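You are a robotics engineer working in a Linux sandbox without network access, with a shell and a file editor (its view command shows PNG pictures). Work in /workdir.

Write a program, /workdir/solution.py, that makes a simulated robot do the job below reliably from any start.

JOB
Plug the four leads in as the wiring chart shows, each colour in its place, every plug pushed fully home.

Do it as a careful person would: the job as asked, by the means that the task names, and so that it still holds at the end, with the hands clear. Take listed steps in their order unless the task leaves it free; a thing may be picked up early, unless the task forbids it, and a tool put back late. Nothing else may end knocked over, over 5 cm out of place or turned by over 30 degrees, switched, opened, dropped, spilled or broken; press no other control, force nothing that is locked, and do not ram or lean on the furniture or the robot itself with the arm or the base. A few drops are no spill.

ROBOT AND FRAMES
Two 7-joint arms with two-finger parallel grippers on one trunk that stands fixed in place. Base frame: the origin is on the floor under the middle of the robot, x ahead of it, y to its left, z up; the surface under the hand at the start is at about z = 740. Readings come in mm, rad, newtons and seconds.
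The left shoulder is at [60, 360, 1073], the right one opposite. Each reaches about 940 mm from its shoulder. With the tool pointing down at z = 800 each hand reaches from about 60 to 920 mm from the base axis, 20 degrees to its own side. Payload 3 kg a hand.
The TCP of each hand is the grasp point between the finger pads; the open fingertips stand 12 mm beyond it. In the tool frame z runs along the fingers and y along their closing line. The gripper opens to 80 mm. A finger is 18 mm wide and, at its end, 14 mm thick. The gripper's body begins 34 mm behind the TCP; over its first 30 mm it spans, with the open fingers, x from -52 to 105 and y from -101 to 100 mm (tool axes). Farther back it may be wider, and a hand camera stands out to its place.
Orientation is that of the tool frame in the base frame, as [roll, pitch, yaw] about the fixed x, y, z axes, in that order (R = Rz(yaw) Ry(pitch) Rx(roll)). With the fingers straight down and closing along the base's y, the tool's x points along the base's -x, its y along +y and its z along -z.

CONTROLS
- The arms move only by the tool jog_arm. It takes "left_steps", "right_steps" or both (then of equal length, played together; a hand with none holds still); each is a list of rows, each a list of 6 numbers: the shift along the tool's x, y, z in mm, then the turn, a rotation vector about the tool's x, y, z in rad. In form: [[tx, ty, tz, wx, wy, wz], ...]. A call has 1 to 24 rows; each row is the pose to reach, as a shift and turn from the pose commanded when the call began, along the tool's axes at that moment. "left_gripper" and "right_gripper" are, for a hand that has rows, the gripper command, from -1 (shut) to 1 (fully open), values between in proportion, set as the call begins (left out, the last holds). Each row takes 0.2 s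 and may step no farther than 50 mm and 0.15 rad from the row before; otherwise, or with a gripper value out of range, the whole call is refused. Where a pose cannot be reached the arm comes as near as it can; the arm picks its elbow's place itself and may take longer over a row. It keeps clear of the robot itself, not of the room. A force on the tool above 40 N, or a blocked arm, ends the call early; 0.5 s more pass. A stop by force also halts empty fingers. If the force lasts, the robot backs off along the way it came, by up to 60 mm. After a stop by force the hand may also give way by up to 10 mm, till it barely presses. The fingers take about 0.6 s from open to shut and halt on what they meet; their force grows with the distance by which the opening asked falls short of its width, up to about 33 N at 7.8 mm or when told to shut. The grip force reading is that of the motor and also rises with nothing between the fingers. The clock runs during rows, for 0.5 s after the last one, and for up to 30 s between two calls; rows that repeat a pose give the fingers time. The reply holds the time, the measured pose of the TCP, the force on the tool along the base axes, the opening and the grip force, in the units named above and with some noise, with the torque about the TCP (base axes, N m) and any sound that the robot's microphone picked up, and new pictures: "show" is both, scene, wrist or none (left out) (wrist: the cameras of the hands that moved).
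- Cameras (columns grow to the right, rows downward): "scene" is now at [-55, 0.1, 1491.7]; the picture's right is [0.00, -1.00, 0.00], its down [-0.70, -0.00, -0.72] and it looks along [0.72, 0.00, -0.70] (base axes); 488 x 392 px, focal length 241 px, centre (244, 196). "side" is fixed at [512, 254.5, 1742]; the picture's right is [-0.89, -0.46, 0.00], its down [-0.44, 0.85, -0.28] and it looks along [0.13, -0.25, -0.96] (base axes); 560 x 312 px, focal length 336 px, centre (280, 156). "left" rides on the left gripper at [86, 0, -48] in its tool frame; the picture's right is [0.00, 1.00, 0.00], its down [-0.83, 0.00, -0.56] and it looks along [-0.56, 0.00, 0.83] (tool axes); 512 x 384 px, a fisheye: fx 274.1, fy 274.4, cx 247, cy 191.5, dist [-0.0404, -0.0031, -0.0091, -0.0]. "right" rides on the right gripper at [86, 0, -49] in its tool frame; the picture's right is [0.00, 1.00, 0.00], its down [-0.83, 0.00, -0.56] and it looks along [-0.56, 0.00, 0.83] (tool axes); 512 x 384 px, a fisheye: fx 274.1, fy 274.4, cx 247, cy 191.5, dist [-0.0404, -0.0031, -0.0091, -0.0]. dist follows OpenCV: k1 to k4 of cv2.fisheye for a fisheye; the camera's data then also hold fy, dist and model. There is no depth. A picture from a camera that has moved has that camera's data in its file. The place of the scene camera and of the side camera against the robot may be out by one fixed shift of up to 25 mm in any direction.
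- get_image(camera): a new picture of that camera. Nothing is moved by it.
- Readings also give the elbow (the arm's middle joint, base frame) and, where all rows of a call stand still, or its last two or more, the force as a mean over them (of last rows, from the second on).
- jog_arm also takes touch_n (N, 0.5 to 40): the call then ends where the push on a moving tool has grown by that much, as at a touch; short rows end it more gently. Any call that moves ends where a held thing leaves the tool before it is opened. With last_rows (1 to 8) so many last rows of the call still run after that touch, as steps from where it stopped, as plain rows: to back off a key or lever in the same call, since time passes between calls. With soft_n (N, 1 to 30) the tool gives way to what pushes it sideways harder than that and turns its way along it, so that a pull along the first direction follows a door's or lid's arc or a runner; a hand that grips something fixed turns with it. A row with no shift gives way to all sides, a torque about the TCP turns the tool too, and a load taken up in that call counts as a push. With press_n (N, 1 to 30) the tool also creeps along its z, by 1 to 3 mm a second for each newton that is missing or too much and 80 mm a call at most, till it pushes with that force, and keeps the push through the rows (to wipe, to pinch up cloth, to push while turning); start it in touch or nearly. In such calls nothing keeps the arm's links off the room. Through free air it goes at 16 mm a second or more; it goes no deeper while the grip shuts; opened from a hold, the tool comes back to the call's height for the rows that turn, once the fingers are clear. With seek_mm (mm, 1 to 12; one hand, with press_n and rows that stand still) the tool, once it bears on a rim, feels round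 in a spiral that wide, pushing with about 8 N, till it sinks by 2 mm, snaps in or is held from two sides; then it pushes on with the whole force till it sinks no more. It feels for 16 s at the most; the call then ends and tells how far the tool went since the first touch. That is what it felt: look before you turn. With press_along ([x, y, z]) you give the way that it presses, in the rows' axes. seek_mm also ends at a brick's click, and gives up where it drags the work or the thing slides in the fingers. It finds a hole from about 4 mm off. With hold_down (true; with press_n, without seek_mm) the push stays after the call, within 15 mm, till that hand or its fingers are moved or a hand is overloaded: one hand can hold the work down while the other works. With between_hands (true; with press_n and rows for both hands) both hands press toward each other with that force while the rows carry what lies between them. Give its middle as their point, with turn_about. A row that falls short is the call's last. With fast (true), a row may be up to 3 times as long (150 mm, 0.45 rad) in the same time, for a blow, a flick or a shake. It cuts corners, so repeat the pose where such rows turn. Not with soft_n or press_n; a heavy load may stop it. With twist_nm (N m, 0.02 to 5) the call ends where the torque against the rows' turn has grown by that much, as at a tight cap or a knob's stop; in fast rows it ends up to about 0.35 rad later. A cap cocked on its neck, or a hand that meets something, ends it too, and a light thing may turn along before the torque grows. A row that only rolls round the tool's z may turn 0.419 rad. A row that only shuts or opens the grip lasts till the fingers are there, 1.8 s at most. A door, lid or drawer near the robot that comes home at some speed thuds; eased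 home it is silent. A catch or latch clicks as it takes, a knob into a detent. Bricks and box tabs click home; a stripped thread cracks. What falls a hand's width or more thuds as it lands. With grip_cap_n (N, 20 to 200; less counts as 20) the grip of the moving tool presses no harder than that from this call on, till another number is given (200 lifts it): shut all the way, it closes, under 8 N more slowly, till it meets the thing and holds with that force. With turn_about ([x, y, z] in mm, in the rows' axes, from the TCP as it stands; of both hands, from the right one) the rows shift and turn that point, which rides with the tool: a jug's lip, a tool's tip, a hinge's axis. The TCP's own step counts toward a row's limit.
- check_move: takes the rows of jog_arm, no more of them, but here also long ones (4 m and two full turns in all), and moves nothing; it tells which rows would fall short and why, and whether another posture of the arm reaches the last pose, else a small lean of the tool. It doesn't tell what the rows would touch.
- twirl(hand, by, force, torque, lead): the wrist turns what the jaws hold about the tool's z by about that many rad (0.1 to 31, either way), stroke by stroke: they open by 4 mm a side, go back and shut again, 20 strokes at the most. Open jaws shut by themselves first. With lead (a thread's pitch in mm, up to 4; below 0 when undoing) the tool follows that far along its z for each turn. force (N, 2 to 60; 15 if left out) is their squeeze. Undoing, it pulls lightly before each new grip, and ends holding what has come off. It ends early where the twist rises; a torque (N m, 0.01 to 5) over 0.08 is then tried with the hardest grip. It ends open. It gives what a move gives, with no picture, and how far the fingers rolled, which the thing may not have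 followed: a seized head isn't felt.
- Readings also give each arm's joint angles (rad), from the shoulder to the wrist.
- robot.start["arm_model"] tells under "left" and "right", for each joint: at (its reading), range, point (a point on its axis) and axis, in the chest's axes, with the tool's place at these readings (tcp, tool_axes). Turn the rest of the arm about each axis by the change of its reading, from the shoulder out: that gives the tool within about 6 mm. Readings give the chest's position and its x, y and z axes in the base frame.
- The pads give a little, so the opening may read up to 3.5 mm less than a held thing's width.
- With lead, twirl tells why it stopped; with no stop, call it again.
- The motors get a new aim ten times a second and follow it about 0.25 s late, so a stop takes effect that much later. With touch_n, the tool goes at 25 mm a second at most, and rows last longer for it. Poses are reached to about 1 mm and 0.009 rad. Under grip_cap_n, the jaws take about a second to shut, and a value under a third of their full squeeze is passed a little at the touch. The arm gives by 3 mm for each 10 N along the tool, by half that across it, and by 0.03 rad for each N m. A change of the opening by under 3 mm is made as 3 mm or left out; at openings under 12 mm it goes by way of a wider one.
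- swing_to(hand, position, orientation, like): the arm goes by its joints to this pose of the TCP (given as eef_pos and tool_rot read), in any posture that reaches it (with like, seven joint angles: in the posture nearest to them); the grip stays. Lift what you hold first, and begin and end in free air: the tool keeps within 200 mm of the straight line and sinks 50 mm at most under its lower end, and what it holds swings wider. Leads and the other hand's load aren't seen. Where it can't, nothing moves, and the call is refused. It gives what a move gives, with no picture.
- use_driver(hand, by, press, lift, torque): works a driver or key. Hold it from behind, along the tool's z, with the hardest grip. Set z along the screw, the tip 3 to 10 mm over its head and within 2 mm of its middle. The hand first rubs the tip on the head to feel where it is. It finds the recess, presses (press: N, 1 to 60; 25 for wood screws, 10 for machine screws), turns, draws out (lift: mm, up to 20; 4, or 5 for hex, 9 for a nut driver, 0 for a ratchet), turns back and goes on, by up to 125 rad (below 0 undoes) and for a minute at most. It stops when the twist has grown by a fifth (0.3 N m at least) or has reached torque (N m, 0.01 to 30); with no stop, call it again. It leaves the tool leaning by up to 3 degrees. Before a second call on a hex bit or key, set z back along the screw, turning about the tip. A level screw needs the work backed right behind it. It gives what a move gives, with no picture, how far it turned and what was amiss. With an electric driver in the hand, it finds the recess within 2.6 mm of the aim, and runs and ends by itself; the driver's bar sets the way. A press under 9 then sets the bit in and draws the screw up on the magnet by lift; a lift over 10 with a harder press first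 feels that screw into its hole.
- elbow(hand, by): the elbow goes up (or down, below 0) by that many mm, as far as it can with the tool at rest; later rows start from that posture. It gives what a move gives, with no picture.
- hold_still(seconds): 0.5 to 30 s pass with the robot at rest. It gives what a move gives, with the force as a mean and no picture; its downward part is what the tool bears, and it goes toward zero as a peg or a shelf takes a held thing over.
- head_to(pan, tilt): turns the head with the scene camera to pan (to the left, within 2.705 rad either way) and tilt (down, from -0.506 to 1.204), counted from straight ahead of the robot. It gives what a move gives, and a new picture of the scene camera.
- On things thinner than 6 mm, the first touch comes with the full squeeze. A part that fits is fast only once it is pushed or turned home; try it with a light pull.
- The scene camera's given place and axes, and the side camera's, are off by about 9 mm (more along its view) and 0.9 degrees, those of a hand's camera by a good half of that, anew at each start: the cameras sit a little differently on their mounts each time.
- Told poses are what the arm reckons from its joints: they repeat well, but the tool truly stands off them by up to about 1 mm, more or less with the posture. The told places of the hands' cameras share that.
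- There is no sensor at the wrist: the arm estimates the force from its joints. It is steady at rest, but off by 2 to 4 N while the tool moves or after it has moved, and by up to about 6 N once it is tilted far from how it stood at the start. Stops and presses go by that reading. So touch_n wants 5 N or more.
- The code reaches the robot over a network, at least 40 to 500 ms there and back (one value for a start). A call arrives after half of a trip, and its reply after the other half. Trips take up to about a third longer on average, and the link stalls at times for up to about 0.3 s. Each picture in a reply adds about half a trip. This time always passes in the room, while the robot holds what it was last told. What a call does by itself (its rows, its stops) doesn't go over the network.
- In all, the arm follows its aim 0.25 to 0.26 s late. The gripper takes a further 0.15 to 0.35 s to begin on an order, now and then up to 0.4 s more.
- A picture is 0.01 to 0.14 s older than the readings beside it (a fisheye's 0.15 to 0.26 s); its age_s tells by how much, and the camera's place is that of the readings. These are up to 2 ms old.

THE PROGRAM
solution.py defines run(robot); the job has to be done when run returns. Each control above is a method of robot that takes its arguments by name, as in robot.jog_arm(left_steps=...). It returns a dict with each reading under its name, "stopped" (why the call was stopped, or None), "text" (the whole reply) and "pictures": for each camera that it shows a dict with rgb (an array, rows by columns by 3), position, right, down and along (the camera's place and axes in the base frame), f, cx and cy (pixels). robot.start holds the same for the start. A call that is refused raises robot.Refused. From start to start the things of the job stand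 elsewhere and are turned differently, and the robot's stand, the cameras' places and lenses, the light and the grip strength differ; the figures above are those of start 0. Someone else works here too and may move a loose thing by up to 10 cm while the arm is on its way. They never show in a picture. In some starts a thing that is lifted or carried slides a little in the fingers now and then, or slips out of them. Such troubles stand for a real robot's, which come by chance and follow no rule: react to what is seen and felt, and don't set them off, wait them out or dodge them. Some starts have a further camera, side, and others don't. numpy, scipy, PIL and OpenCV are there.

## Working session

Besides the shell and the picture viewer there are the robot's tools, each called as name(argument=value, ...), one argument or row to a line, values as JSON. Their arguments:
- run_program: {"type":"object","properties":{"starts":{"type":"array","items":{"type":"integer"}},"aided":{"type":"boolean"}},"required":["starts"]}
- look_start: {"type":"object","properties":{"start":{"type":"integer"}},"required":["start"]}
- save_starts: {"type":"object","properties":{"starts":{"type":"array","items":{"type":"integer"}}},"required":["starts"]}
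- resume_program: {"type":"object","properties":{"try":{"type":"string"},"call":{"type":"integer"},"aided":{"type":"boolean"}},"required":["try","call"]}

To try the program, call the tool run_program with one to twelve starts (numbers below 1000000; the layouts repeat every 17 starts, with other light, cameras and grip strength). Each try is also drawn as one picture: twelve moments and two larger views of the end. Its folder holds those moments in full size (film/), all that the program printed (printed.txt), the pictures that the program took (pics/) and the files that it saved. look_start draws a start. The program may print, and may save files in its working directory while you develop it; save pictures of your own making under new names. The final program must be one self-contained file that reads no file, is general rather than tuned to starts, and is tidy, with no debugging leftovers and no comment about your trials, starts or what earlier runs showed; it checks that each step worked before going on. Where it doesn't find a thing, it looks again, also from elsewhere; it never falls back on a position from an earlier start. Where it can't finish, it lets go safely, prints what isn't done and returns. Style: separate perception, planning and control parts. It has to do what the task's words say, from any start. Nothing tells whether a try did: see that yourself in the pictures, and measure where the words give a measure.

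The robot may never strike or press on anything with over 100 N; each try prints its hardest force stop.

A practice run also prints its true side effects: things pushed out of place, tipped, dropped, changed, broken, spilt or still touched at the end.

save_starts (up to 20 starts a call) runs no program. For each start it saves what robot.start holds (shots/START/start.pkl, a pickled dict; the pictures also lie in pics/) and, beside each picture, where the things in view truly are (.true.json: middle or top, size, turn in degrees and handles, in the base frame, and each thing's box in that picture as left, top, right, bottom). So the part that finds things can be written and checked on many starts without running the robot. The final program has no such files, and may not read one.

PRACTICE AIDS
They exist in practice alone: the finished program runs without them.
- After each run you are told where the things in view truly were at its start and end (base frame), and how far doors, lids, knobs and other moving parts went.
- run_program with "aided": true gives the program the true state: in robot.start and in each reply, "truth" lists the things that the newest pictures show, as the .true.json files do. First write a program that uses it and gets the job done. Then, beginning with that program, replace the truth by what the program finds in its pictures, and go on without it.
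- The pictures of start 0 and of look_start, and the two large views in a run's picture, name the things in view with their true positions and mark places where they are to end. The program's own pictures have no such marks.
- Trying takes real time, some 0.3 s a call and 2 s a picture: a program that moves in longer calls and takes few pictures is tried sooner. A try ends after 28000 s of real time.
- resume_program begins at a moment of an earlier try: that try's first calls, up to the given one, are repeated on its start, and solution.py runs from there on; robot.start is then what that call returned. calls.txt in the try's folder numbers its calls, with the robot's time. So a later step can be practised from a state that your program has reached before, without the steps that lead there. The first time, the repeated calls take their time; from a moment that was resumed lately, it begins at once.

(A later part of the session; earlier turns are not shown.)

```bash
cd /workdir && cat parts/p1_base.py parts/p3_arm.py
```

```text
"""Plug four jack leads into a chain of strobes, as the wiring chart shows.

The hand cameras find the boxes, their sockets and the chart, and are calibrated on the
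sockets. A plug is gripped off the table with the hand leaning by 45 degrees, so that half a
roll of the wrist stands it upright in full view of the hand camera. It is sighted onto its
socket and pushed home. Lengths are in mm, in the base frame unless said otherwise.

Parts: geometry and the model of the work, perception, planning, control.
"""
import itertools
from collections import Counter
from contextlib import suppress
from dataclasses import dataclass, field, replace
from functools import cache, cached_property

import cv2
import numpy as np
from scipy.interpolate import CubicSpline
from scipy.ndimage import gaussian_filter1d
from scipy.optimize import least_squares
from scipy.spatial.transform import Rotation

# ======================================================================================
# Geometry and the model of the work
# ======================================================================================

HANDS = ("left", "right")
SIDE = {"left": 1, "right": -1}
UP = np.array([0.0, 0.0, 1.0])
TABLE_Z = 740.0
DECK_Z = TABLE_Z + 44.0             # the tops of the boxes, where the sockets are
SOCKET_PITCH = 80.0                 # between the two sockets of one box

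# A plug, along its axis from the middle of its coloured barrel.
BARREL_RADIUS, BARREL_HALF, PIN_RADIUS = 7.0, 15.0, 3.0
BOOT_END, GRIP_PLACE, PIN_END = -27.0, -4.0, 49.0
SEATED_Z = DECK_Z + 19.0            # the middle of the barrel of a plug that is fully home
PIN_DEPTH = PIN_END - (SEATED_Z - DECK_Z)
PROUD = 5.0                         # a plug that seems to stand higher than this is not home

LEAN = np.pi / 4                    # of the hand from the vertical, gripping and plugging in
CAMERA_PLACE = np.array([86.0, 0.0, -48.0])     # in the tool frame
CAMERA_SLANT = np.radians(34.0)                 # of its view from the tool's z


def unit(vector):
    vector = np.asarray(vector, float)
    return vector / np.linalg.norm(vector, axis=-1, keepdims=True)


def level(yaw):
    """The horizontal direction with this yaw."""
    return np.array([np.cos(yaw), np.sin(yaw), 0.0])


def yaw_of(vector):
    return float(np.arctan2(vector[1], vector[0]))


def wrap(angle):
    return (angle + np.pi) % (2 * np.pi) - np.pi


def at_height(point, z):
    return np.array([point[0], point[1], z], float)


def flat_distance(a, b):
    return np.linalg.norm(np.asarray(a)[..., :2] - np.asarray(b)[..., :2], axis=-1)


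def rotation(vector):
    return Rotation.from_rotvec(vector).as_matrix()


def rotation_vector(matrix):
    return Rotation.from_matrix(matrix).as_rotvec()


def tool_axes(yaw, lean, camera_ahead=False):
    """Fingers down, leaning toward yaw, with the camera on that side or on the other."""
    z = level(yaw) * np.sin(lean) - UP * np.cos(lean)
    x = (level(yaw) * np.cos(lean) + UP * np.sin(lean)) * (1 if camera_ahead else -1)
    return np.column_stack([x, np.cross(z, x), z])


@dataclass
class Pose:
    """A pose of the TCP."""
    position: np.ndarray
    axes: np.ndarray

    def shifted(self, shift):
        return Pose(self.position + shift, self.axes)

    def to_base(self, point):
        return self.position + np.asarray(point) @ self.axes.T

    def to_tool(self, point):
        return (np.asarray(point) - self.position) @ self.axes

    def toward(self, other, share):
        turn = rotation_vector(self.axes.T @ other.axes)
        return Pose(self.position + share * (other.position - self.position),
                    self.axes @ rotation(share * turn))

    def steps_to(self, other, shift, turn):
        """How many steps of at most this shift and turn lead to the other pose."""
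        angle = np.linalg.norm(rotation_vector(self.axes.T @ other.axes))
        way = np.linalg.norm(other.position - self.position)
        return max(1, int(np.ceil(max(way / shift, angle / turn))))


@dataclass
class Block:
    """An upright box that the robot must keep clear of."""
    middle: np.ndarray
    half: tuple
    yaw: float = 0.0

    def distance(self, points):
        local = np.abs((points - self.middle) @ rotation(UP * self.yaw)) - self.half
        return np.linalg.norm(np.maximum(local, 0), axis=-1) + np.minimum(local.max(-1), 0)


@dataclass
class Plug:
    """The middle of a plug's barrel and the direction of its pin."""
    middle: np.ndarray
    axis: np.ndarray

    def point(self, along):
        return self.middle + along * self.axis

    def is_like(self, other):
        """Whether the two may be one plug, seen from different sides."""
        return flat_distance(self.middle, other.middle) < 22.0 and self.axis @ other.axis > 0.94

    def in_tool(self, pose):
        return Plug(pose.to_tool(self.middle), self.axis @ pose.axes)

    def in_base(self, pose):
        return Plug(pose.to_base(self.middle), pose.axes @ self.axis)


@dataclass
class Kind:
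    """A kind of box: its sockets from left to right, and its parts as (front, back, half
    width, top), measured from the middle of its row of sockets."""
    labels: tuple
    parts: tuple


KINDS = {
    "PEDAL": Kind(("OUT",), ((-30, 120, 38, DECK_Z), (35, 120, 38, DECK_Z + 14))),
    "CONTROL": Kind(("PEDAL", "OUT"), ((-30, 115, 75, DECK_Z), (42, 90, 60, DECK_Z + 14))),
    "STROBE": Kind(("IN", "LINK"), ((-30, 115, 75, DECK_Z), (55, 115, 75, DECK_Z + 74))),
}


@dataclass
class Device:
    """A box; origin is the middle of its row of sockets, yaw points to its back."""
    kind: str
    origin: np.ndarray
    yaw: float

    def point(self, back, left, up=0.0):
        return self.origin + back * level(self.yaw) + left * level(self.yaw + np.pi / 2) + up * UP

    def socket(self, label):
        labels = KINDS[self.kind].labels
        return self.point(0.0, SOCKET_PITCH * ((len(labels) - 1) / 2 - labels.index(label)))

    def blocks(self):
        return [Block(at_height(self.point((front + back) / 2, 0), (TABLE_Z + top) / 2),
                      ((back - front) / 2, half, (top - TABLE_Z) / 2), self.yaw)
                for front, back, half, top in KINDS[self.kind].parts]


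@dataclass
class Bench:
    """What is known of the work. A socket goes by (name of its box, its label)."""
    devices: dict = field(default_factory=dict)     # name -> Device
    wiring: dict = field(default_factory=dict)      # colour -> its two sockets
    plugged: set = field(default_factory=set)       # the sockets that hold a plug
    proud: dict = field(default_factory=dict)       # socket -> how far its plug may be from home
    loose: dict = field(default_factory=dict)       # colour -> the Plugs lying about
    cords: dict = field(default_factory=dict)       # colour -> points of its lead on the table

    def place(self, socket):
        return self.devices[socket[0]].socket(socket[1])

    def middle(self):
        """The middle of the row of sockets."""
        origins = np.array([device.origin for device in self.devices.values()])
        return np.array([np.median(origins[:, 0]), (origins[:, 1].min() + origins[:, 1].max()) / 2, DECK_Z])

    def colour_of(self, socket):
        return next(colour for colour, ends in self.wiring.items() if socket in ends)

    def open_ends(self, colour):
        return [socket for socket in self.wiring[colour] if socket not in self.plugged]

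    def unfinished(self):
        return [colour for colour in self.wiring if self.open_ends(colour)]

    def seated(self, socket):
        return Plug(at_height(self.place(socket), SEATED_Z), -UP)

    def anchors(self, colour):
        """The plugs of this lead that are in their sockets."""
        return [self.seated(socket) for socket in self.wiring[colour] if socket in self.plugged]

    def blocks(self, without=None):
        """The boxes, the plugs in them (but for one socket) and the chart behind them."""
        blocks = [block for device in self.devices.values() for block in device.blocks()]
        blocks += [Block(self.seated(socket).middle, (radius, radius, top)) for socket in self.plugged - {without}
                   for radius, top in ((BARREL_RADIUS, BARREL_HALF), (3.5, -BOOT_END))]
        return blocks + [Block(np.array([self.middle()[0] + 270.0, 0.0, TABLE_Z]), (100.0, 900.0, 320.0))]


# ======================================================================================
# Planning
# ======================================================================================

TRUNK = Block(np.array([-40.0, 0.0, 1100.0]), (150.0, 170.0, 500.0))
TABLE = Block(np.array([700.0, 0.0, TABLE_Z - 100.0]), (600.0, 1200.0, 100.0))


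def parked_pose(hand):
    return Pose(np.array([340.0, SIDE[hand] * 640.0, TABLE_Z + 390.0]), tool_axes(-1.3 * SIDE[hand], 0.0))


def hand_outline(opening):
    """Points on the outside of a hand, in the tool frame, and the gap that each must keep."""
    body = [(side * x, y, z) for x, z in ((0, -35), (20, -35), (27, -60), (32, -100))
            for side in (-1, 1) for y in np.linspace(-100, 100, 17)]
    fittings = [(x, y, z) for x, z in ((-52, -42), (-52, -82), (68, -57), (87, -45), (105, -70))
                for y in (-16, 0, 16)]
    fingers = [(x, side * (opening / 2 + y), z) for x in (-9, 9) for side in (-1, 1)
               for y, z in ((0, 12), (14, 12), (15, -6), (26, -26))]
    gaps = [5.0] * (len(body) + len(fittings)) + [1.0] * len(fingers)
    return np.array(body + fittings + fingers, float), np.array(gaps)


def hand_room(poses, blocks, opening):
    """The least spare gap between the hand at these poses and the blocks."""
    outline, gaps = hand_outline(opening)
    points = np.array([pose.to_base(outline) for pose in poses])
    return min([(block.distance(points) - gaps).min() for block in blocks], default=np.inf)


def subdivided(poses, shift=45.0, turn=0.3):
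    fine = [poses[0]]
    for start, end in zip(poses, poses[1:]):
        count = start.steps_to(end, shift, turn)
        fine += [start.toward(end, i / count) for i in range(1, count)] + [end]
    return fine


@dataclass
class Route:
    """Poses of one hand, close together, with the joint angles for each."""
    hand: str
    poses: list
    postures: np.ndarray
    cost: float

    def index(self, pose):
        return next(i for i, own in enumerate(self.poses) if own is pose)

    def reversed(self):
        return Route(self.hand, self.poses[::-1], self.postures[::-1], self.cost)

    def nearest(self, pose, last):
        """The index, up to last, of the route's pose that is most like this one."""
        return int(np.argmin([own.steps_to(pose, 1.0, 0.01) for own in self.poses[:last + 1]]))


class ArmModel:
    """The kinematics of one arm, for many postures at once."""
    SEEDS = 48
    LINK_GAP = 15.0

    def __init__(self, start, hand):
        model = start["arm_model"][hand]
        chest, origin = np.array(start["chest axes"]).T, np.array(start["chest position"])
        self.hand = hand
        self.rest = np.array(model["at"])
        self.low, self.high = np.array(model["range"]).T
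        self.points = np.array(model["point"]) @ chest.T + origin
        self.axes = unit(np.array(model["axis"]) @ chest.T)
        self.crosses = np.array([np.cross(np.eye(3), axis) for axis in self.axes])
        self.tool = Pose(chest @ model["tcp"] + origin,
                         Rotation.from_matrix(chest @ np.array(model["tool_axes"]).T).as_matrix())
        self.easy_low = np.maximum(self.low + 0.35, [-2.0, 0.2, -2.0, 0.85, -9, -9, -9])
        self.high[3] = min(self.high[3], 2.85)         # folded further, the arm meets itself
        self.easy_high = np.minimum(self.high - 0.35, [2.0, 9, 2.0, 9, 9, 2.3, 9])
        self.seeds = np.random.default_rng(0).uniform(
            [-1.0, 0.3, -1.0, 1.2, -2.5, 0.0, -3.2], [1.0, 1.2, 1.0, 2.4, 2.5, 1.5, 1.7],
            (self.SEEDS, 7))
        self.balls = self._link_balls()
        self.other_arm = Block(np.array([220.0, -SIDE[hand] * 660.0, TABLE_Z + 550.0]), (240.0, 130.0, 170.0))

    def _link_balls(self):
        """The links as (the joint that carries it, middle, radius)."""
        elbow, wrist = self.points[3], self.points[4]
        forearm = self.axes[4] * np.sign(self.axes[4] @ (wrist - elbow))
        bulge = self.axes[5] * (-80.0 if self.hand == "left" else 80.0)
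        return [(2, elbow, 105.0), (3, wrist - 300 * forearm, 70.0), (4, wrist - 210 * forearm, 70.0),
                (4, wrist - 100 * forearm + bulge, 48.0), (4, wrist + bulge, 55.0), (5, wrist, 62.0),
                *[(5, self.tool.to_base([0, 0, -back]), 58.0) for back in (150, 207, 250)]]

    def _links(self, postures):
        """How each link has turned and shifted from its place at the rest posture."""
        turn, shift = np.eye(3), np.zeros(3)
        links = []
        for point, cross, angle in zip(self.points, self.crosses, (postures - self.rest).T):
            angle = angle[:, None, None]
            own = np.eye(3) + np.sin(angle) * cross + (1 - np.cos(angle)) * (cross @ cross)
            shift = shift + (turn @ (point - own @ point)[..., None])[..., 0]
            turn = turn @ own
            links.append((turn, shift))
        return links

    def tool_at(self, postures):
        turn, shift = self._links(postures)[-1]
        return turn @ self.tool.position + shift, turn @ self.tool.axes

    def pose_at(self, posture):
        places, axes = self.tool_at(posture[None])
        return Pose(places[0], axes[0])

    def span(self, pose):
        """How far the arm is stretched with the tool at this pose; 1 is its whole length."""
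        shoulder, elbow, wrist = self.points[1], self.points[3], self.points[5]
        length = np.linalg.norm(elbow - shoulder) + np.linalg.norm(wrist - elbow)
        return np.linalg.norm(pose.to_base([0.0, 0.0, self.tool.to_tool(wrist)[2]]) - shoulder) / length

    def _excess(self, postures):
        return postures - np.clip(postures, self.easy_low, self.easy_high)

    def solve(self, postures, pose, rounds):
        """Moves the postures to the pose, away from the joints' ends; also tells the misses."""
        for remaining in range(rounds, -1, -1):
            links = self._links(postures)
            tcp = links[-1][0] @ self.tool.position + links[-1][1]
            off = pose.axes @ (links[-1][0] @ self.tool.axes).transpose(0, 2, 1)
            error = np.hstack([(pose.position - tcp) / 300.0, rotation_vector(off)])
            if remaining == 0:
                return postures, np.linalg.norm(error, axis=1)
            axes = np.stack([turn @ axis for (turn, _), axis in zip(links, self.axes)], 1)
            points = np.stack([turn @ p + shift for (turn, shift), p in zip(links, self.points)], 1)
            columns = np.concatenate([np.cross(axes, tcp[:, None] - points) / 300.0, axes], 2)
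            jacobian = columns.transpose(0, 2, 1)
            ease = -0.15 * self._excess(postures) * (remaining > 2)
            wanted = error[..., None] - jacobian @ ease[..., None]
            step = ease + (columns @ np.linalg.solve(jacobian @ columns + 1e-3 * np.eye(6), wanted))[..., 0]
            step *= 0.4 / np.maximum(np.abs(step).max(1, keepdims=True), 0.4)
            postures = np.clip(postures + step, self.low + 0.08, self.high - 0.08)

    def link_room(self, postures, blocks):
        """The spare gap between the links and the table, the trunk, the parked arm and the blocks."""
        links = self._links(postures)
        middles = np.stack([links[j][0] @ middle + links[j][1] for j, middle, _ in self.balls], 1)
        distance = np.min([middles[..., 2] - TABLE_Z, *[b.distance(middles) for b in [TRUNK, self.other_arm, *blocks]]], 0)
        hand_gap = self.other_arm.distance(self.tool_at(postures)[0]) - 120.0
        return np.minimum((distance - [radius for _, _, radius in self.balls]).min(1), hand_gap) - self.LINK_GAP

    def routes(self, poses, blocks, anchor=0, slack=0.0):
        """The ways to lead the tool through the poses without a change of posture, best first.
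        They are grown both ways from the pose with the index anchor. The links may come nearer
        to things than usual by slack."""
        before, after = subdivided(poses[:anchor + 1])[::-1], subdivided(poses[anchor:])
        postures, miss = self.solve(self.seeds, poses[anchor], 30)
        postures = postures[miss < 0.004]
        if not len(postures):
            return []
        sound = np.ones(len(postures), bool)
        halves = []
        for half in (before, after):
            chain = [postures]
            for pose in half[1:]:
                reached, miss = self.solve(chain[-1], pose, 5)
                sound &= (miss < 0.008) & (np.abs(reached - chain[-1]).max(1) < 0.7)
                chain.append(reached)
                if not sound.any():
                    return []
            halves.append(chain)
        chains = np.stack(halves[0][:0:-1] + halves[1], 1)[sound]
        room = self.link_room(chains.reshape(-1, 7), blocks).reshape(len(chains), -1).min(1)
        strain = (self._excess(chains) ** 2).sum(2)
        cost = (10 * strain.max(1) + 10 * strain.mean(1) + np.maximum(1 - room / 40.0, 0)
                + 0.1 * np.linalg.norm(np.diff(chains, axis=1), axis=2).sum(1))
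        return [Route(self.hand, before[:0:-1] + after, chains[i], cost[i])
                for i in np.argsort(cost) if room[i] > -slack]

    def bridged(self, firsts, seconds, blocks):
        """The best route that goes on from one of the first to one of the second by a move of the
        joints, in which the hand stays high and points down; or None."""
        def cost(pair):
            return pair[0].cost + pair[1].cost + 0.2 * np.linalg.norm(pair[1].postures[0] - pair[0].postures[-1])

        for first, second in sorted(itertools.product(firsts, seconds), key=cost)[:300:3]:
            start, end = first.postures[-1], second.postures[0]
            postures = np.linspace(start, end, 3 + int(np.abs(end - start).max() / 0.2))
            places, axes = self.tool_at(postures)
            low, high = places[[0, -1]].min(0) - (70.0, 70.0, 25.0), places[[0, -1]].max(0) + (50.0, 70.0, 150.0)
            if ((low < places) & (places < high)).all() and axes[:, 2, 2].max() < -0.3 and self._room(postures, blocks) > 10.0:
                poses = first.poses + [Pose(*pair) for pair in zip(places, axes)][1:-1] + second.poses
                return Route(self.hand, poses, np.vstack([first.postures, postures[1:-1], second.postures]), cost((first, second)))
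        return None

    def stride(self, route, first, last):
        """How far along the route one move by the joints may go without straying from it."""
        places = np.array([pose.position for pose in subdivided(route.poses[first:last + 1], 6.0)])
        for end in range(first + 2, last + 1):
            swept, _ = self.tool_at(np.linspace(route.postures[first], route.postures[end], 7))
            stray = np.linalg.norm(swept[:, None] - places, axis=2).min(1).max()
            if stray > 10.0 or np.abs(route.postures[end] - route.postures[first]).max() > 1.3:
                return end - 1
        return last

    def _is_free(self, start, end, blocks, least):
        postures = np.linspace(start, end, 3 + int(np.abs(end - start).max() / 0.06))
        return self._room(postures, blocks) > least

    def _room(self, postures, blocks):
        poses = [Pose(*pair) for pair in zip(*self.tool_at(postures))]
        return min(self.link_room(postures, blocks).min(), hand_room(poses, [TABLE, TRUNK, *blocks], 80.0))

    def _raised(self, posture, rise):
        pose = self.pose_at(posture).shifted(rise * UP - 0.3 * rise * level(0.0))
        return self.solve(posture[None], pose, 15)[0][0]

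    def transit(self, start, goal, blocks):
        """Postures that lead from start to goal by moves of the joints, clear of everything."""
        least = min(15.0, self._room(np.array([start, goal]), blocks) - 1.0)
        ways = [[start, goal]]
        for rise in (100.0, 200.0, 300.0):
            up, over = self._raised(start, rise), self._raised(goal, rise)
            ways += [[start, up, goal], [start, over, goal], [start, up, over, goal],
                     [start, up, self.rest, over, goal]]
        for way in ways:
            legs = list(zip(way, way[1:]))
            if all(self._is_free(a, b, blocks, least) for a, b in legs):
                return [posture for a, b in legs
                        for posture in np.linspace(a, b, 2 + int(np.abs(b - a).max() / 1.3))[1:]]
        return None


def viewing_pose(target, distance, yaw, slant, camera_ahead=False):
    """The pose from which the hand camera looks at the target, toward yaw and so far from the
    vertical."""
    lean = slant + (CAMERA_SLANT if camera_ahead else -CAMERA_SLANT)
    axes = tool_axes(yaw, lean, camera_ahead)
    sight = level(yaw) * np.sin(slant) - UP * np.cos(slant)
    return Pose(target - distance * sight - axes @ CAMERA_PLACE, axes)
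```

```bash
cd /workdir && cat parts/p5_rig.py
```

```text
# ======================================================================================
# Control
# ======================================================================================

class Setback(Exception):
    """A step did not work out; the job goes on from a fresh look."""


class Refusal(Setback):
    """The robot refused a call and did not move."""


class Unseen(Setback):
    """A box was not seen in its place."""

    def __init__(self, name):
        super().__init__(f"{name} is not where it was")
        self.name = name


class Rig:
    """Moves the robot, takes pictures and keeps the latest readings."""
    GIVE = 0.4                      # mm by which the tool stays behind its aim for each newton

    def __init__(self, robot):
        self.robot = robot
        self.reading = robot.start
        self.snaps = 0              # how many have been heard so far
        self.models = {hand: ArmModel(robot.start, hand) for hand in HANDS}
        self.aims = {hand: self.pose(hand) for hand in HANDS}       # the poses last commanded
        self.cameras = {hand: Camera(robot.start["pictures"][hand], self.pose(hand)) for hand in HANDS}

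    def pose(self, hand):
        return Pose(np.array(self.reading[f"{hand}_eef_pos"]),
                    Rotation.from_euler("xyz", self.reading[f"{hand}_tool_rot"]).as_matrix())

    def posture(self, hand):
        return np.array(self.reading[f"{hand}_joint angles"])

    def width(self, hand):
        return self.reading[f"{hand}_width"]

    def force(self, hand):
        return np.array(self.reading[f"{hand}_contact_force"])

    def _call(self, control, **arguments):
        try:
            self.reading = getattr(self.robot, control)(**arguments)
        except self.robot.Refused as refusal:
            raise Refusal(f"{control} was refused: {refusal}") from refusal
        self.snaps += "snap" in self.reading["text"]
        return self.reading

    def _rows(self, hand, rows, **options):
        return self._call("jog_arm", **{f"{hand}_steps": np.asarray(rows, float).tolist()}, **options)

    def wait(self, seconds):
        self._call("hold_still", seconds=seconds)

    def look(self, hand):
        picture = self.robot.get_image(camera=hand)["pictures"][hand]
        return View(picture, self.cameras[hand], self.pose(hand), self.width(hand))

    def grip(self, hand, opening):
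        if abs(self.width(hand) - opening) > 2.0:
            self._rows(hand, np.zeros((1, 6)), **{f"{hand}_gripper": float(opening / 40.0 - 1.0)})

    def line(self, hand, goal, step=20.0, **options):
        """A straight move in steps of at most so many mm, as far as it gets."""
        here = self.aims[hand]
        count = min(here.steps_to(goal, step, 0.12), max(24, here.steps_to(goal, 48.0, 0.14)))
        whole = np.r_[here.to_tool(goal.position), rotation_vector(here.axes.T @ goal.axes)]
        reply = self._rows(hand, np.outer(np.arange(1, count + 1) / count, whole), **options)
        self.aims[hand] = self.pose(hand) if reply["stopped"] else goal
        return reply

    def press(self, hand, rows, force, along, **options):
        """Plays the rows while the tool presses along this direction of its own."""
        reply = self._rows(hand, rows, press_n=force, press_along=along.tolist(), **options)
        pose = self.pose(hand)
        self.aims[hand] = pose if reply["stopped"] else pose.shifted(self.GIVE * force * pose.axes @ along)
        return reply

    def jog(self, hand, goal, step=20.0):
        """A straight move through free air."""
        if not self.line(hand, goal, step)["stopped"] and self.pose(hand).steps_to(goal, 3.5, 0.03) > 1:
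            self.aims[hand] = self.pose(hand)
            self.line(hand, goal, step)
        self._confirm(hand, goal)

    def swing(self, hand, goal, posture):
        """A move by the joints."""
        angles = Rotation.from_matrix(goal.axes).as_euler("xyz")
        self._call("swing_to", hand=hand, position=goal.position.tolist(),
                   orientation=angles.tolist(), like=posture.tolist())
        self.aims[hand] = self.pose(hand) if self.reading["stopped"] else goal
        self._confirm(hand, goal)

    def _confirm(self, hand, goal):
        if self.reading["stopped"]:
            raise Setback(self.reading["stopped"])
        if self.pose(hand).steps_to(goal, 8.0, 0.06) > 1:
            self.aims[hand] = self.pose(hand)
            raise Setback(f"the {hand} hand fell short of its goal")

    def follow(self, route, until):
        """Goes along the route, up to the given pose of it, in moves that hardly leave it."""
        hand, last = route.hand, route.index(until)
        at = route.nearest(self.pose(hand), last)
        while at < last:
            end = self.models[hand].stride(route, at, last)
            try:
                self.swing(hand, route.poses[end], route.postures[end])
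            except Refusal:
                for pose in route.poses[at + 1:end + 1]:
                    self.jog(hand, pose)
            at = end

    def travel(self, route, blocks):
        """Goes through free air to the beginning of the route."""
        hand, model = route.hand, self.models[route.hand]
        way = model.transit(self.posture(hand), route.postures[0], blocks)
        if way is None and self.pose(hand).position[2] < CARRY_Z - 50.0:
            self.jog(hand, self.pose(hand).shifted(100.0 * UP - 30.0 * level(0.0)))
            way = model.transit(self.posture(hand), route.postures[0], blocks)
        if way is None:
            raise Setback(f"there is no free way for the {hand} arm")
        for posture in way[:-1]:
            self.swing(hand, model.pose_at(posture), posture)
        self.swing(hand, route.poses[0], route.postures[0])
```

```bash
cd /workdir && cat parts/p4_plan.py
```

```text
# ---- Picking a plug up and bringing it to its socket, or to a better place

OPENING = 30.0                      # of the fingers, to take a plug and to let it go
CARRY_Z = TABLE_Z + 365.0           # of the TCP when a whole lead hangs from the hand
CORD_SPAN = 235.0                   # how far apart the boots of one lead may be taken


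@dataclass(frozen=True)
class Grip:
    """A way to take a lying plug: the hand leans toward the pin, or away from it. It may come
    askew, for the closing fingers turn the plug straight."""
    lean: float = LEAN
    skew: float = 0.0
    camera_ahead: bool = True

    @property
    def opening(self):
        return OPENING + 44.0 * abs(self.skew)

    def straight(self):
        return replace(self, skew=0.0)

    def pose(self, plug):
        """The pose at which the fingers touch the table on both sides of the barrel."""
        height = 12.0 * np.cos(self.lean) + 9.0 * abs(np.sin(self.lean))
        axes = tool_axes(yaw_of(plug.axis) + self.skew, self.lean, self.camera_ahead)
        height = max(TABLE_Z + height, plug.middle[2])
        return Pose(at_height(plug.point(GRIP_PLACE * self.lean / LEAN), height), axes)

    def hold(self):
        """The plug in the tool frame, once it is gripped."""
        plug = Plug(LYING_Z * UP, level(0.0))
        return plug.in_tool(self.straight().pose(plug))


# The grips that may be used, best first.
PLUGGING_GRIPS = sorted((Grip(lean, skew) for lean in (LEAN, 0.65, 0.52) for skew in (0.0, 0.25, -0.25, 0.5, -0.5)),
                        key=lambda grip: LEAN - grip.lean + 0.4 * abs(grip.skew))
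MOVING_GRIPS = [Grip(lean, skew, ahead) for skew in (0.0, 0.4, -0.4)
                for lean, ahead in ((-0.3, False), (0.3, True), (-0.3, True), (0.3, False), (-LEAN, False), (LEAN, True))]


@dataclass
class Plan:
    """What a hand does with one plug; its poses, by name, all lie on the route."""
    colour: str
    plug: Plug
    grip: Grip
    poses: dict
    socket: tuple = None            # None if the plug is only laid elsewhere
    route: Route = None

    @property
    def hand(self):
        return self.route.hand


def nearer_first(point):
    return HANDS if point[1] > 0 else HANDS[::-1]


def standing_pose(hold, tip, yaw):
    """The pose, leaning toward yaw, at which the held plug stands upright on this point."""
    axes = tool_axes(yaw, np.arctan2(hold.axis[0], hold.axis[2]))
    return Pose(tip - axes @ hold.point(PIN_END), axes)


def picking_poses(plug, grip, lift):
    pose = grip.pose(plug)
    return {"look": pose.shifted(75.0 * UP - 25.0 * pose.axes[:, 2]), "above": pose.shifted(40.0 * UP),
            "grip": pose, "lifted": pose.shifted(lift * UP)}


def raised_pose(plug, grip):
    """The whole lead hangs from the hand."""
    return Pose(at_height(plug.point(-40.0), CARRY_Z), grip.pose(plug).axes)


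def halfway_pose(start, end, hand):
    """The middle of a turn; a roll of the wrist goes the way round that this arm allows."""
    halfway = start.toward(end, 0.5).shifted(20.0 * UP)
    roll = rotation_vector(start.axes.T @ end.axes)
    if np.linalg.norm(roll) > 2.2 and roll[2] * SIDE[hand] > 0:
        halfway.axes = halfway.axes @ rotation(np.pi * unit(roll))
    return halfway


def seating_poses(place, yaw, hold):
    seat = standing_pose(hold, place - PIN_DEPTH * UP, yaw)
    return {"hover": seat.shifted((PIN_DEPTH + 8.0) * UP), "seat": seat}


def nearing_poses(place, yaw, start, hand):
    """For a lead's second plug; the camera sees the socket beyond it."""
    near = Pose(place + 60.0 * UP, tool_axes(yaw, LEAN))
    sight = near.shifted(70.0 * UP - 65.0 * level(yaw))
    return {"halfway": halfway_pose(start, sight, hand), "sight": sight,
            "nearer": near.shifted(50.0 * UP - 57.0 * level(yaw)), "nearest": near.shifted(30.0 * UP - 49.0 * level(yaw))}


def landing_poses(place, yaw, outward, back):
    """For a lead's first plug: the hanging one is set down on the way in, so that it trails
    behind the hand and stays away from the box."""
    near = Pose(place + 60.0 * UP, tool_axes(yaw, LEAN))
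    carried = Pose(at_height(place + back * outward, CARRY_Z - 30.0), near.axes)
    return {"carried": carried, "lowered": carried.shifted(-75.0 * UP), "sight": near.shifted(135.0 * outward + 75.0 * UP),
            "nearer": near.shifted(123.0 * outward + 45.0 * UP), "nearest": near.shifted(111.0 * outward + 15.0 * UP)}


def laying_poses(laid, grip, lift):
    rest = grip.straight().pose(laid)
    return {"over": rest.shifted(lift * UP), "rest": rest}


class Planner:
    """Chooses hand, grip and way for what is to be done with a plug."""
    GOOD_COST = 4.0

    def __init__(self, bench, models):
        self.bench, self.models = bench, models
        self.daring = 0.0           # from 0 to 1: how much of the usual gaps may be given up
        self.failures = Counter()   # by (colour, grip, hand)
        self.laid = []              # the (colour, place) of every plug that has been moved

    def hand_room(self, poses, socket=None, opening=OPENING):
        return hand_room(poses, self.bench.blocks(socket), opening) + 4.0 * self.daring

    def clutter(self, colour, but=None):
        """Points of the other leads, and of this lead's plugs but one, on the table."""
        points = [points for other, points in self.bench.cords.items() if other != colour]
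        points += [[plug.point(along) for along in range(-27, 50, 3)]
                   for plugs in self.bench.loose.values() for plug in plugs if plug is not but]
        return np.vstack([np.zeros((4, 3)), *points])

    def finger_room(self, colour, plug, grip=Grip()):
        """The gap between the clutter and the patch of table that the fingers sweep."""
        patch = Block(plug.point(-2.0), (9.0, grip.opening / 2 + 14.0, 50.0), yaw_of(plug.axis) + grip.skew)
        return np.sort(patch.distance(self.clutter(colour, plug)))[3]

    def box_room(self, points):
        return np.min([block.distance(points) for device in self.bench.devices.values()
                       for block in device.blocks()])

    def on_table(self, point):
        """Whether the point is in the part of the table that lies before the boxes."""
        origins = np.array([device.origin for device in self.bench.devices.values()])
        return (point[0] > self.bench.middle()[0] - 400.0
                and origins[:, 1].min() - 130.0 < point[1] < origins[:, 1].max() + 130.0)

    def within_cord(self, colour, plug):
        """Whether the plug can be here without pulling at the lead's end that is plugged in."""
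        return all(np.linalg.norm(anchor.point(BOOT_END) - plug.point(BOOT_END)) < CORD_SPAN
                   for anchor in self.bench.anchors(colour))

    def routes(self, hand, poses, anchors=(0,), socket=None):
        """This arm's ways through the poses, best first."""
        if self.hand_room(subdivided(poses, 25.0, 0.2), socket) < 0:
            return []
        routes = [route for anchor in anchors
                  for route in self.models[hand].routes(poses, self.bench.blocks(socket), anchor, 10.0 * self.daring)]
        return sorted(routes, key=lambda route: route.cost)

    def routed(self, plan, hand):
        """The plan with this arm's best route, or None. While a whole lead hangs from the hand,
        the arm is free to change its posture."""
        poses = list(plan.poses.values())
        if "carried" in plan.poses:
            split = list(plan.poses).index("carried")
            seconds = self.routes(hand, poses[split:], [len(poses) - split - 1], plan.socket)
            firsts = self.routes(hand, poses[:split], [1]) if seconds else []
            route = self.models[hand].bridged(firsts, seconds, self.bench.blocks())
        else:
            route = next(iter(self.routes(hand, poses, [1, len(poses) - 1], plan.socket)), None)
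        return replace(plan, route=route) if route else None

    def best(self, candidates):
        """Of pairs of a plan and a hand, the first that is good, or else the best."""
        plans = []
        for plan, hand in candidates:
            plan = self.routed(plan, hand)
            if plan is not None:
                plans.append(plan)
                if plan.route.cost < self.GOOD_COST or len(plans) > 4:
                    break
        return min(plans, key=lambda plan: plan.route.cost, default=None)

    def pickings(self, colour, plug, grips, hands):
        """The pairs of a grip and a hand with which the plug can be taken, best first."""
        for grip, hand in itertools.product(grips, hands):
            if (self.failures[colour, grip, hand] < 2
                    and self.finger_room(colour, plug, grip) > 3.0 - 14.0 * self.daring
                    and self.hand_room([grip.pose(plug)], None, grip.opening) > 0
                    and self.routes(hand, list(picking_poses(plug, grip, 50.0).values()))):
                yield grip, hand

    def plugging_yaws(self, socket, liked, hold):
        """The ways that the hand may lean at this socket, best first."""
        seat, rated = self.bench.place(socket) - PIN_DEPTH * UP, []
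        for yaw in np.linspace(-0.9, 0.9, 13):
            room = self.hand_room([standing_pose(hold, seat, yaw)], socket)
            if room > 0:
                rated.append((abs(yaw - liked) - 0.05 * min(room, 8.0), yaw))
        return [yaw for _, yaw in sorted(rated)]

    def trails(self, colour, socket):
        """Directions out from the socket along which the lead's other plug may be drawn, best first."""
        place = at_height(self.bench.place(socket), LYING_Z)
        clutter = np.vstack([np.zeros((1, 3)), *[points for other, points in self.bench.cords.items() if other != colour]])

        def worth(outward):
            room = np.mean([min(flat_distance(clutter, place + way * outward).min(), 40.0) for way in (100, 130, 160, 200)])
            return 0.5 * room + self.box_room(place + 110.0 * outward)

        return sorted((level(np.pi + swerve) for swerve in (0.0, 0.25, -0.25, 0.5, -0.5)), key=worth, reverse=True)

    def hands_for(self, colour, plug):
        """The hands that may stand this plug upright. The half roll of the wrist swings a hanging
        lead to the hand's inner side; unless its cord curls that way, it ends toward the boxes."""
        if self.bench.anchors(colour) or self.daring > 0.5:
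            return nearer_first(plug.middle)
        curl = ((self.bench.cords[colour] - plug.middle) @ Grip().pose(plug).axes[:, 1]).sum()
        return ("right",) if curl > 0 else ("left",)

    def plugging(self, colour, plug, socket, hands):
        """A plan that puts this plug into this socket, or None."""
        place, first = self.bench.place(socket), not self.bench.anchors(colour)

        def candidates(grip, hand):
            start = picking_poses(plug, grip, 100.0)
            liked = -SIDE[hand] * (0.6 if first else 0.15)
            for yaw in self.plugging_yaws(socket, liked, grip.hold())[:7:1 if first else 2]:
                ending = seating_poses(place, yaw, grip.hold())
                if not self.routes(hand, list(ending.values()), socket=socket):
                    continue
                if first:
                    ways = [{"raised": raised_pose(plug, grip)} | landing_poses(place, yaw, outward, back)
                            for outward in self.trails(colour, socket)[:2] for back in (270.0, 220.0)]
                else:
                    ways = [nearing_poses(place, yaw, start["lifted"], hand)]
                for way in ways:
                    yield Plan(colour, plug, grip, start | way | ending, socket), hand

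        pickings = itertools.islice(self.pickings(colour, plug, PLUGGING_GRIPS, hands), 8)
        return self.best(pair for picking in pickings for pair in candidates(*picking))

    def resting_places(self, colour, plug):
        """Plugs laid on free table, from where they are likely to be plugged in well."""
        bench, anchors = self.bench, self.bench.anchors(colour)
        clutter = self.clutter(colour, plug)
        middle = np.mean([bench.place(end) for end in bench.open_ends(colour)], 0)
        rated = []
        for back, left in itertools.product(range(120, 301, 20), range(-210, 211, 30)):
            spot = at_height(middle + [-back, left, 0.0], LYING_Z)
            outward = yaw_of(spot - anchors[0].middle) if anchors else 0.0
            for swerve in (-0.8, -0.4, 0.0, 0.4, 0.8):
                laid = Plug(spot, level(outward + swerve))
                box_room = self.box_room(spot)
                if not (self.on_table(laid.point(-150.0)) and self.within_cord(colour, laid)
                        and box_room > (140.0 if anchors else 90.0)):
                    continue
                span = min(model.span(Grip().pose(laid)) for model in self.models.values())
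                room = min(flat_distance(clutter, laid.point(along)).min() for along in (-60.0, -15.0, 15.0, 40.0))
                worth = (min(room, 50.0) - 0.1 * abs(spot[1] - 0.7 * middle[1]) - 20.0 * abs(swerve)
                         + (0.5 if anchors else -0.05) * box_room - 500.0 * max(span - 0.9, 0.0)
                         - 25.0 * sum(own == colour and flat_distance(place, spot) < 60.0 for own, place in self.laid))
                if room > 12.0:
                    rated.append((worth, laid))
        return [laid for _, laid in sorted(rated, key=lambda pair: -pair[0])]

    def moving(self, colour, plug):
        """A plan that lays this plug where a plan for plugging it in exists, or None."""
        ends, anchored = self.bench.open_ends(colour), bool(self.bench.anchors(colour))
        grips = list(itertools.islice(self.pickings(colour, plug, MOVING_GRIPS, nearer_first(plug.middle)), 5))
        for laid in self.resting_places(colour, plug)[:45:3] if grips else []:

            def candidates():
                for grip, hand in grips:
                    poses = picking_poses(plug, grip, 30.0)
                    if not anchored:
                        over = Pose(at_height(laid.point(-120.0), CARRY_Z), grip.straight().pose(laid).axes)
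                        poses |= {"raised": raised_pose(plug, grip), "carried": over, "lowered": over.shifted(-60.0 * UP)}
                    yield Plan(colour, plug, grip, poses | laying_poses(laid, grip, 30.0)), hand

            plan = self.best(candidates())
            if plan is not None and any(self.plugging(colour, laid, end, self.hands_for(colour, plug)) for end in ends):
                return plan
        return None

    def reseating(self, socket):
        """A plan that grips the plug which stands in this socket, to push it home; or None."""
        place, hold = self.bench.place(socket), Grip().hold()
        plug = Plug(self.bench.seated(socket).point(-self.bench.proud[socket]), -UP)

        def candidates():
            for yaw, hand in itertools.product(self.plugging_yaws(socket, 0.0, hold), HANDS):
                grip = standing_pose(hold, plug.point(PIN_END), yaw)
                poses = {"look": grip.shifted(-70.0 * grip.axes[:, 2]), "grip": grip,
                         "seat": seating_poses(place, yaw, hold)["seat"]}
                yield Plan(self.bench.colour_of(socket), plug, Grip(), poses, socket), hand

        self.daring = 0.5
        return self.best(candidates())

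    def order(self):
        """The unfinished leads: first those begun, then those with a clear table before their sockets."""
        def urgency(colour):
            front = np.mean([self.bench.place(end) for end in self.bench.wiring[colour]], 0) - 140.0 * level(0.0)
            points = [points for other, points in self.bench.cords.items() if other != colour]
            return len(self.bench.open_ends(colour)), (flat_distance(np.vstack([np.zeros(3), *points]), front) < 130.0).sum()
        return sorted(self.bench.unfinished(), key=urgency)

    def next_step(self, colour, daring):
        """The best thing to do next with a plug of this lead that has room for the fingers."""
        self.daring = daring
        plugs = sorted(self.bench.loose.get(colour, []), key=lambda plug: -self.finger_room(colour, plug))
        plans = []
        for socket, plug in itertools.product(self.bench.open_ends(colour), plugs):
            plans.append(self.plugging(colour, plug, socket, self.hands_for(colour, plug)))
            if plans[-1] is not None and plans[-1].route.cost < self.GOOD_COST:
                break
        plans = [plan for plan in plans if plan is not None and plan.route.cost < 3 * self.GOOD_COST]
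        if plans:
            return min(plans, key=lambda plan: plan.route.cost)
        return next(filter(None, (self.moving(colour, plug) for plug in plugs)), None)
```

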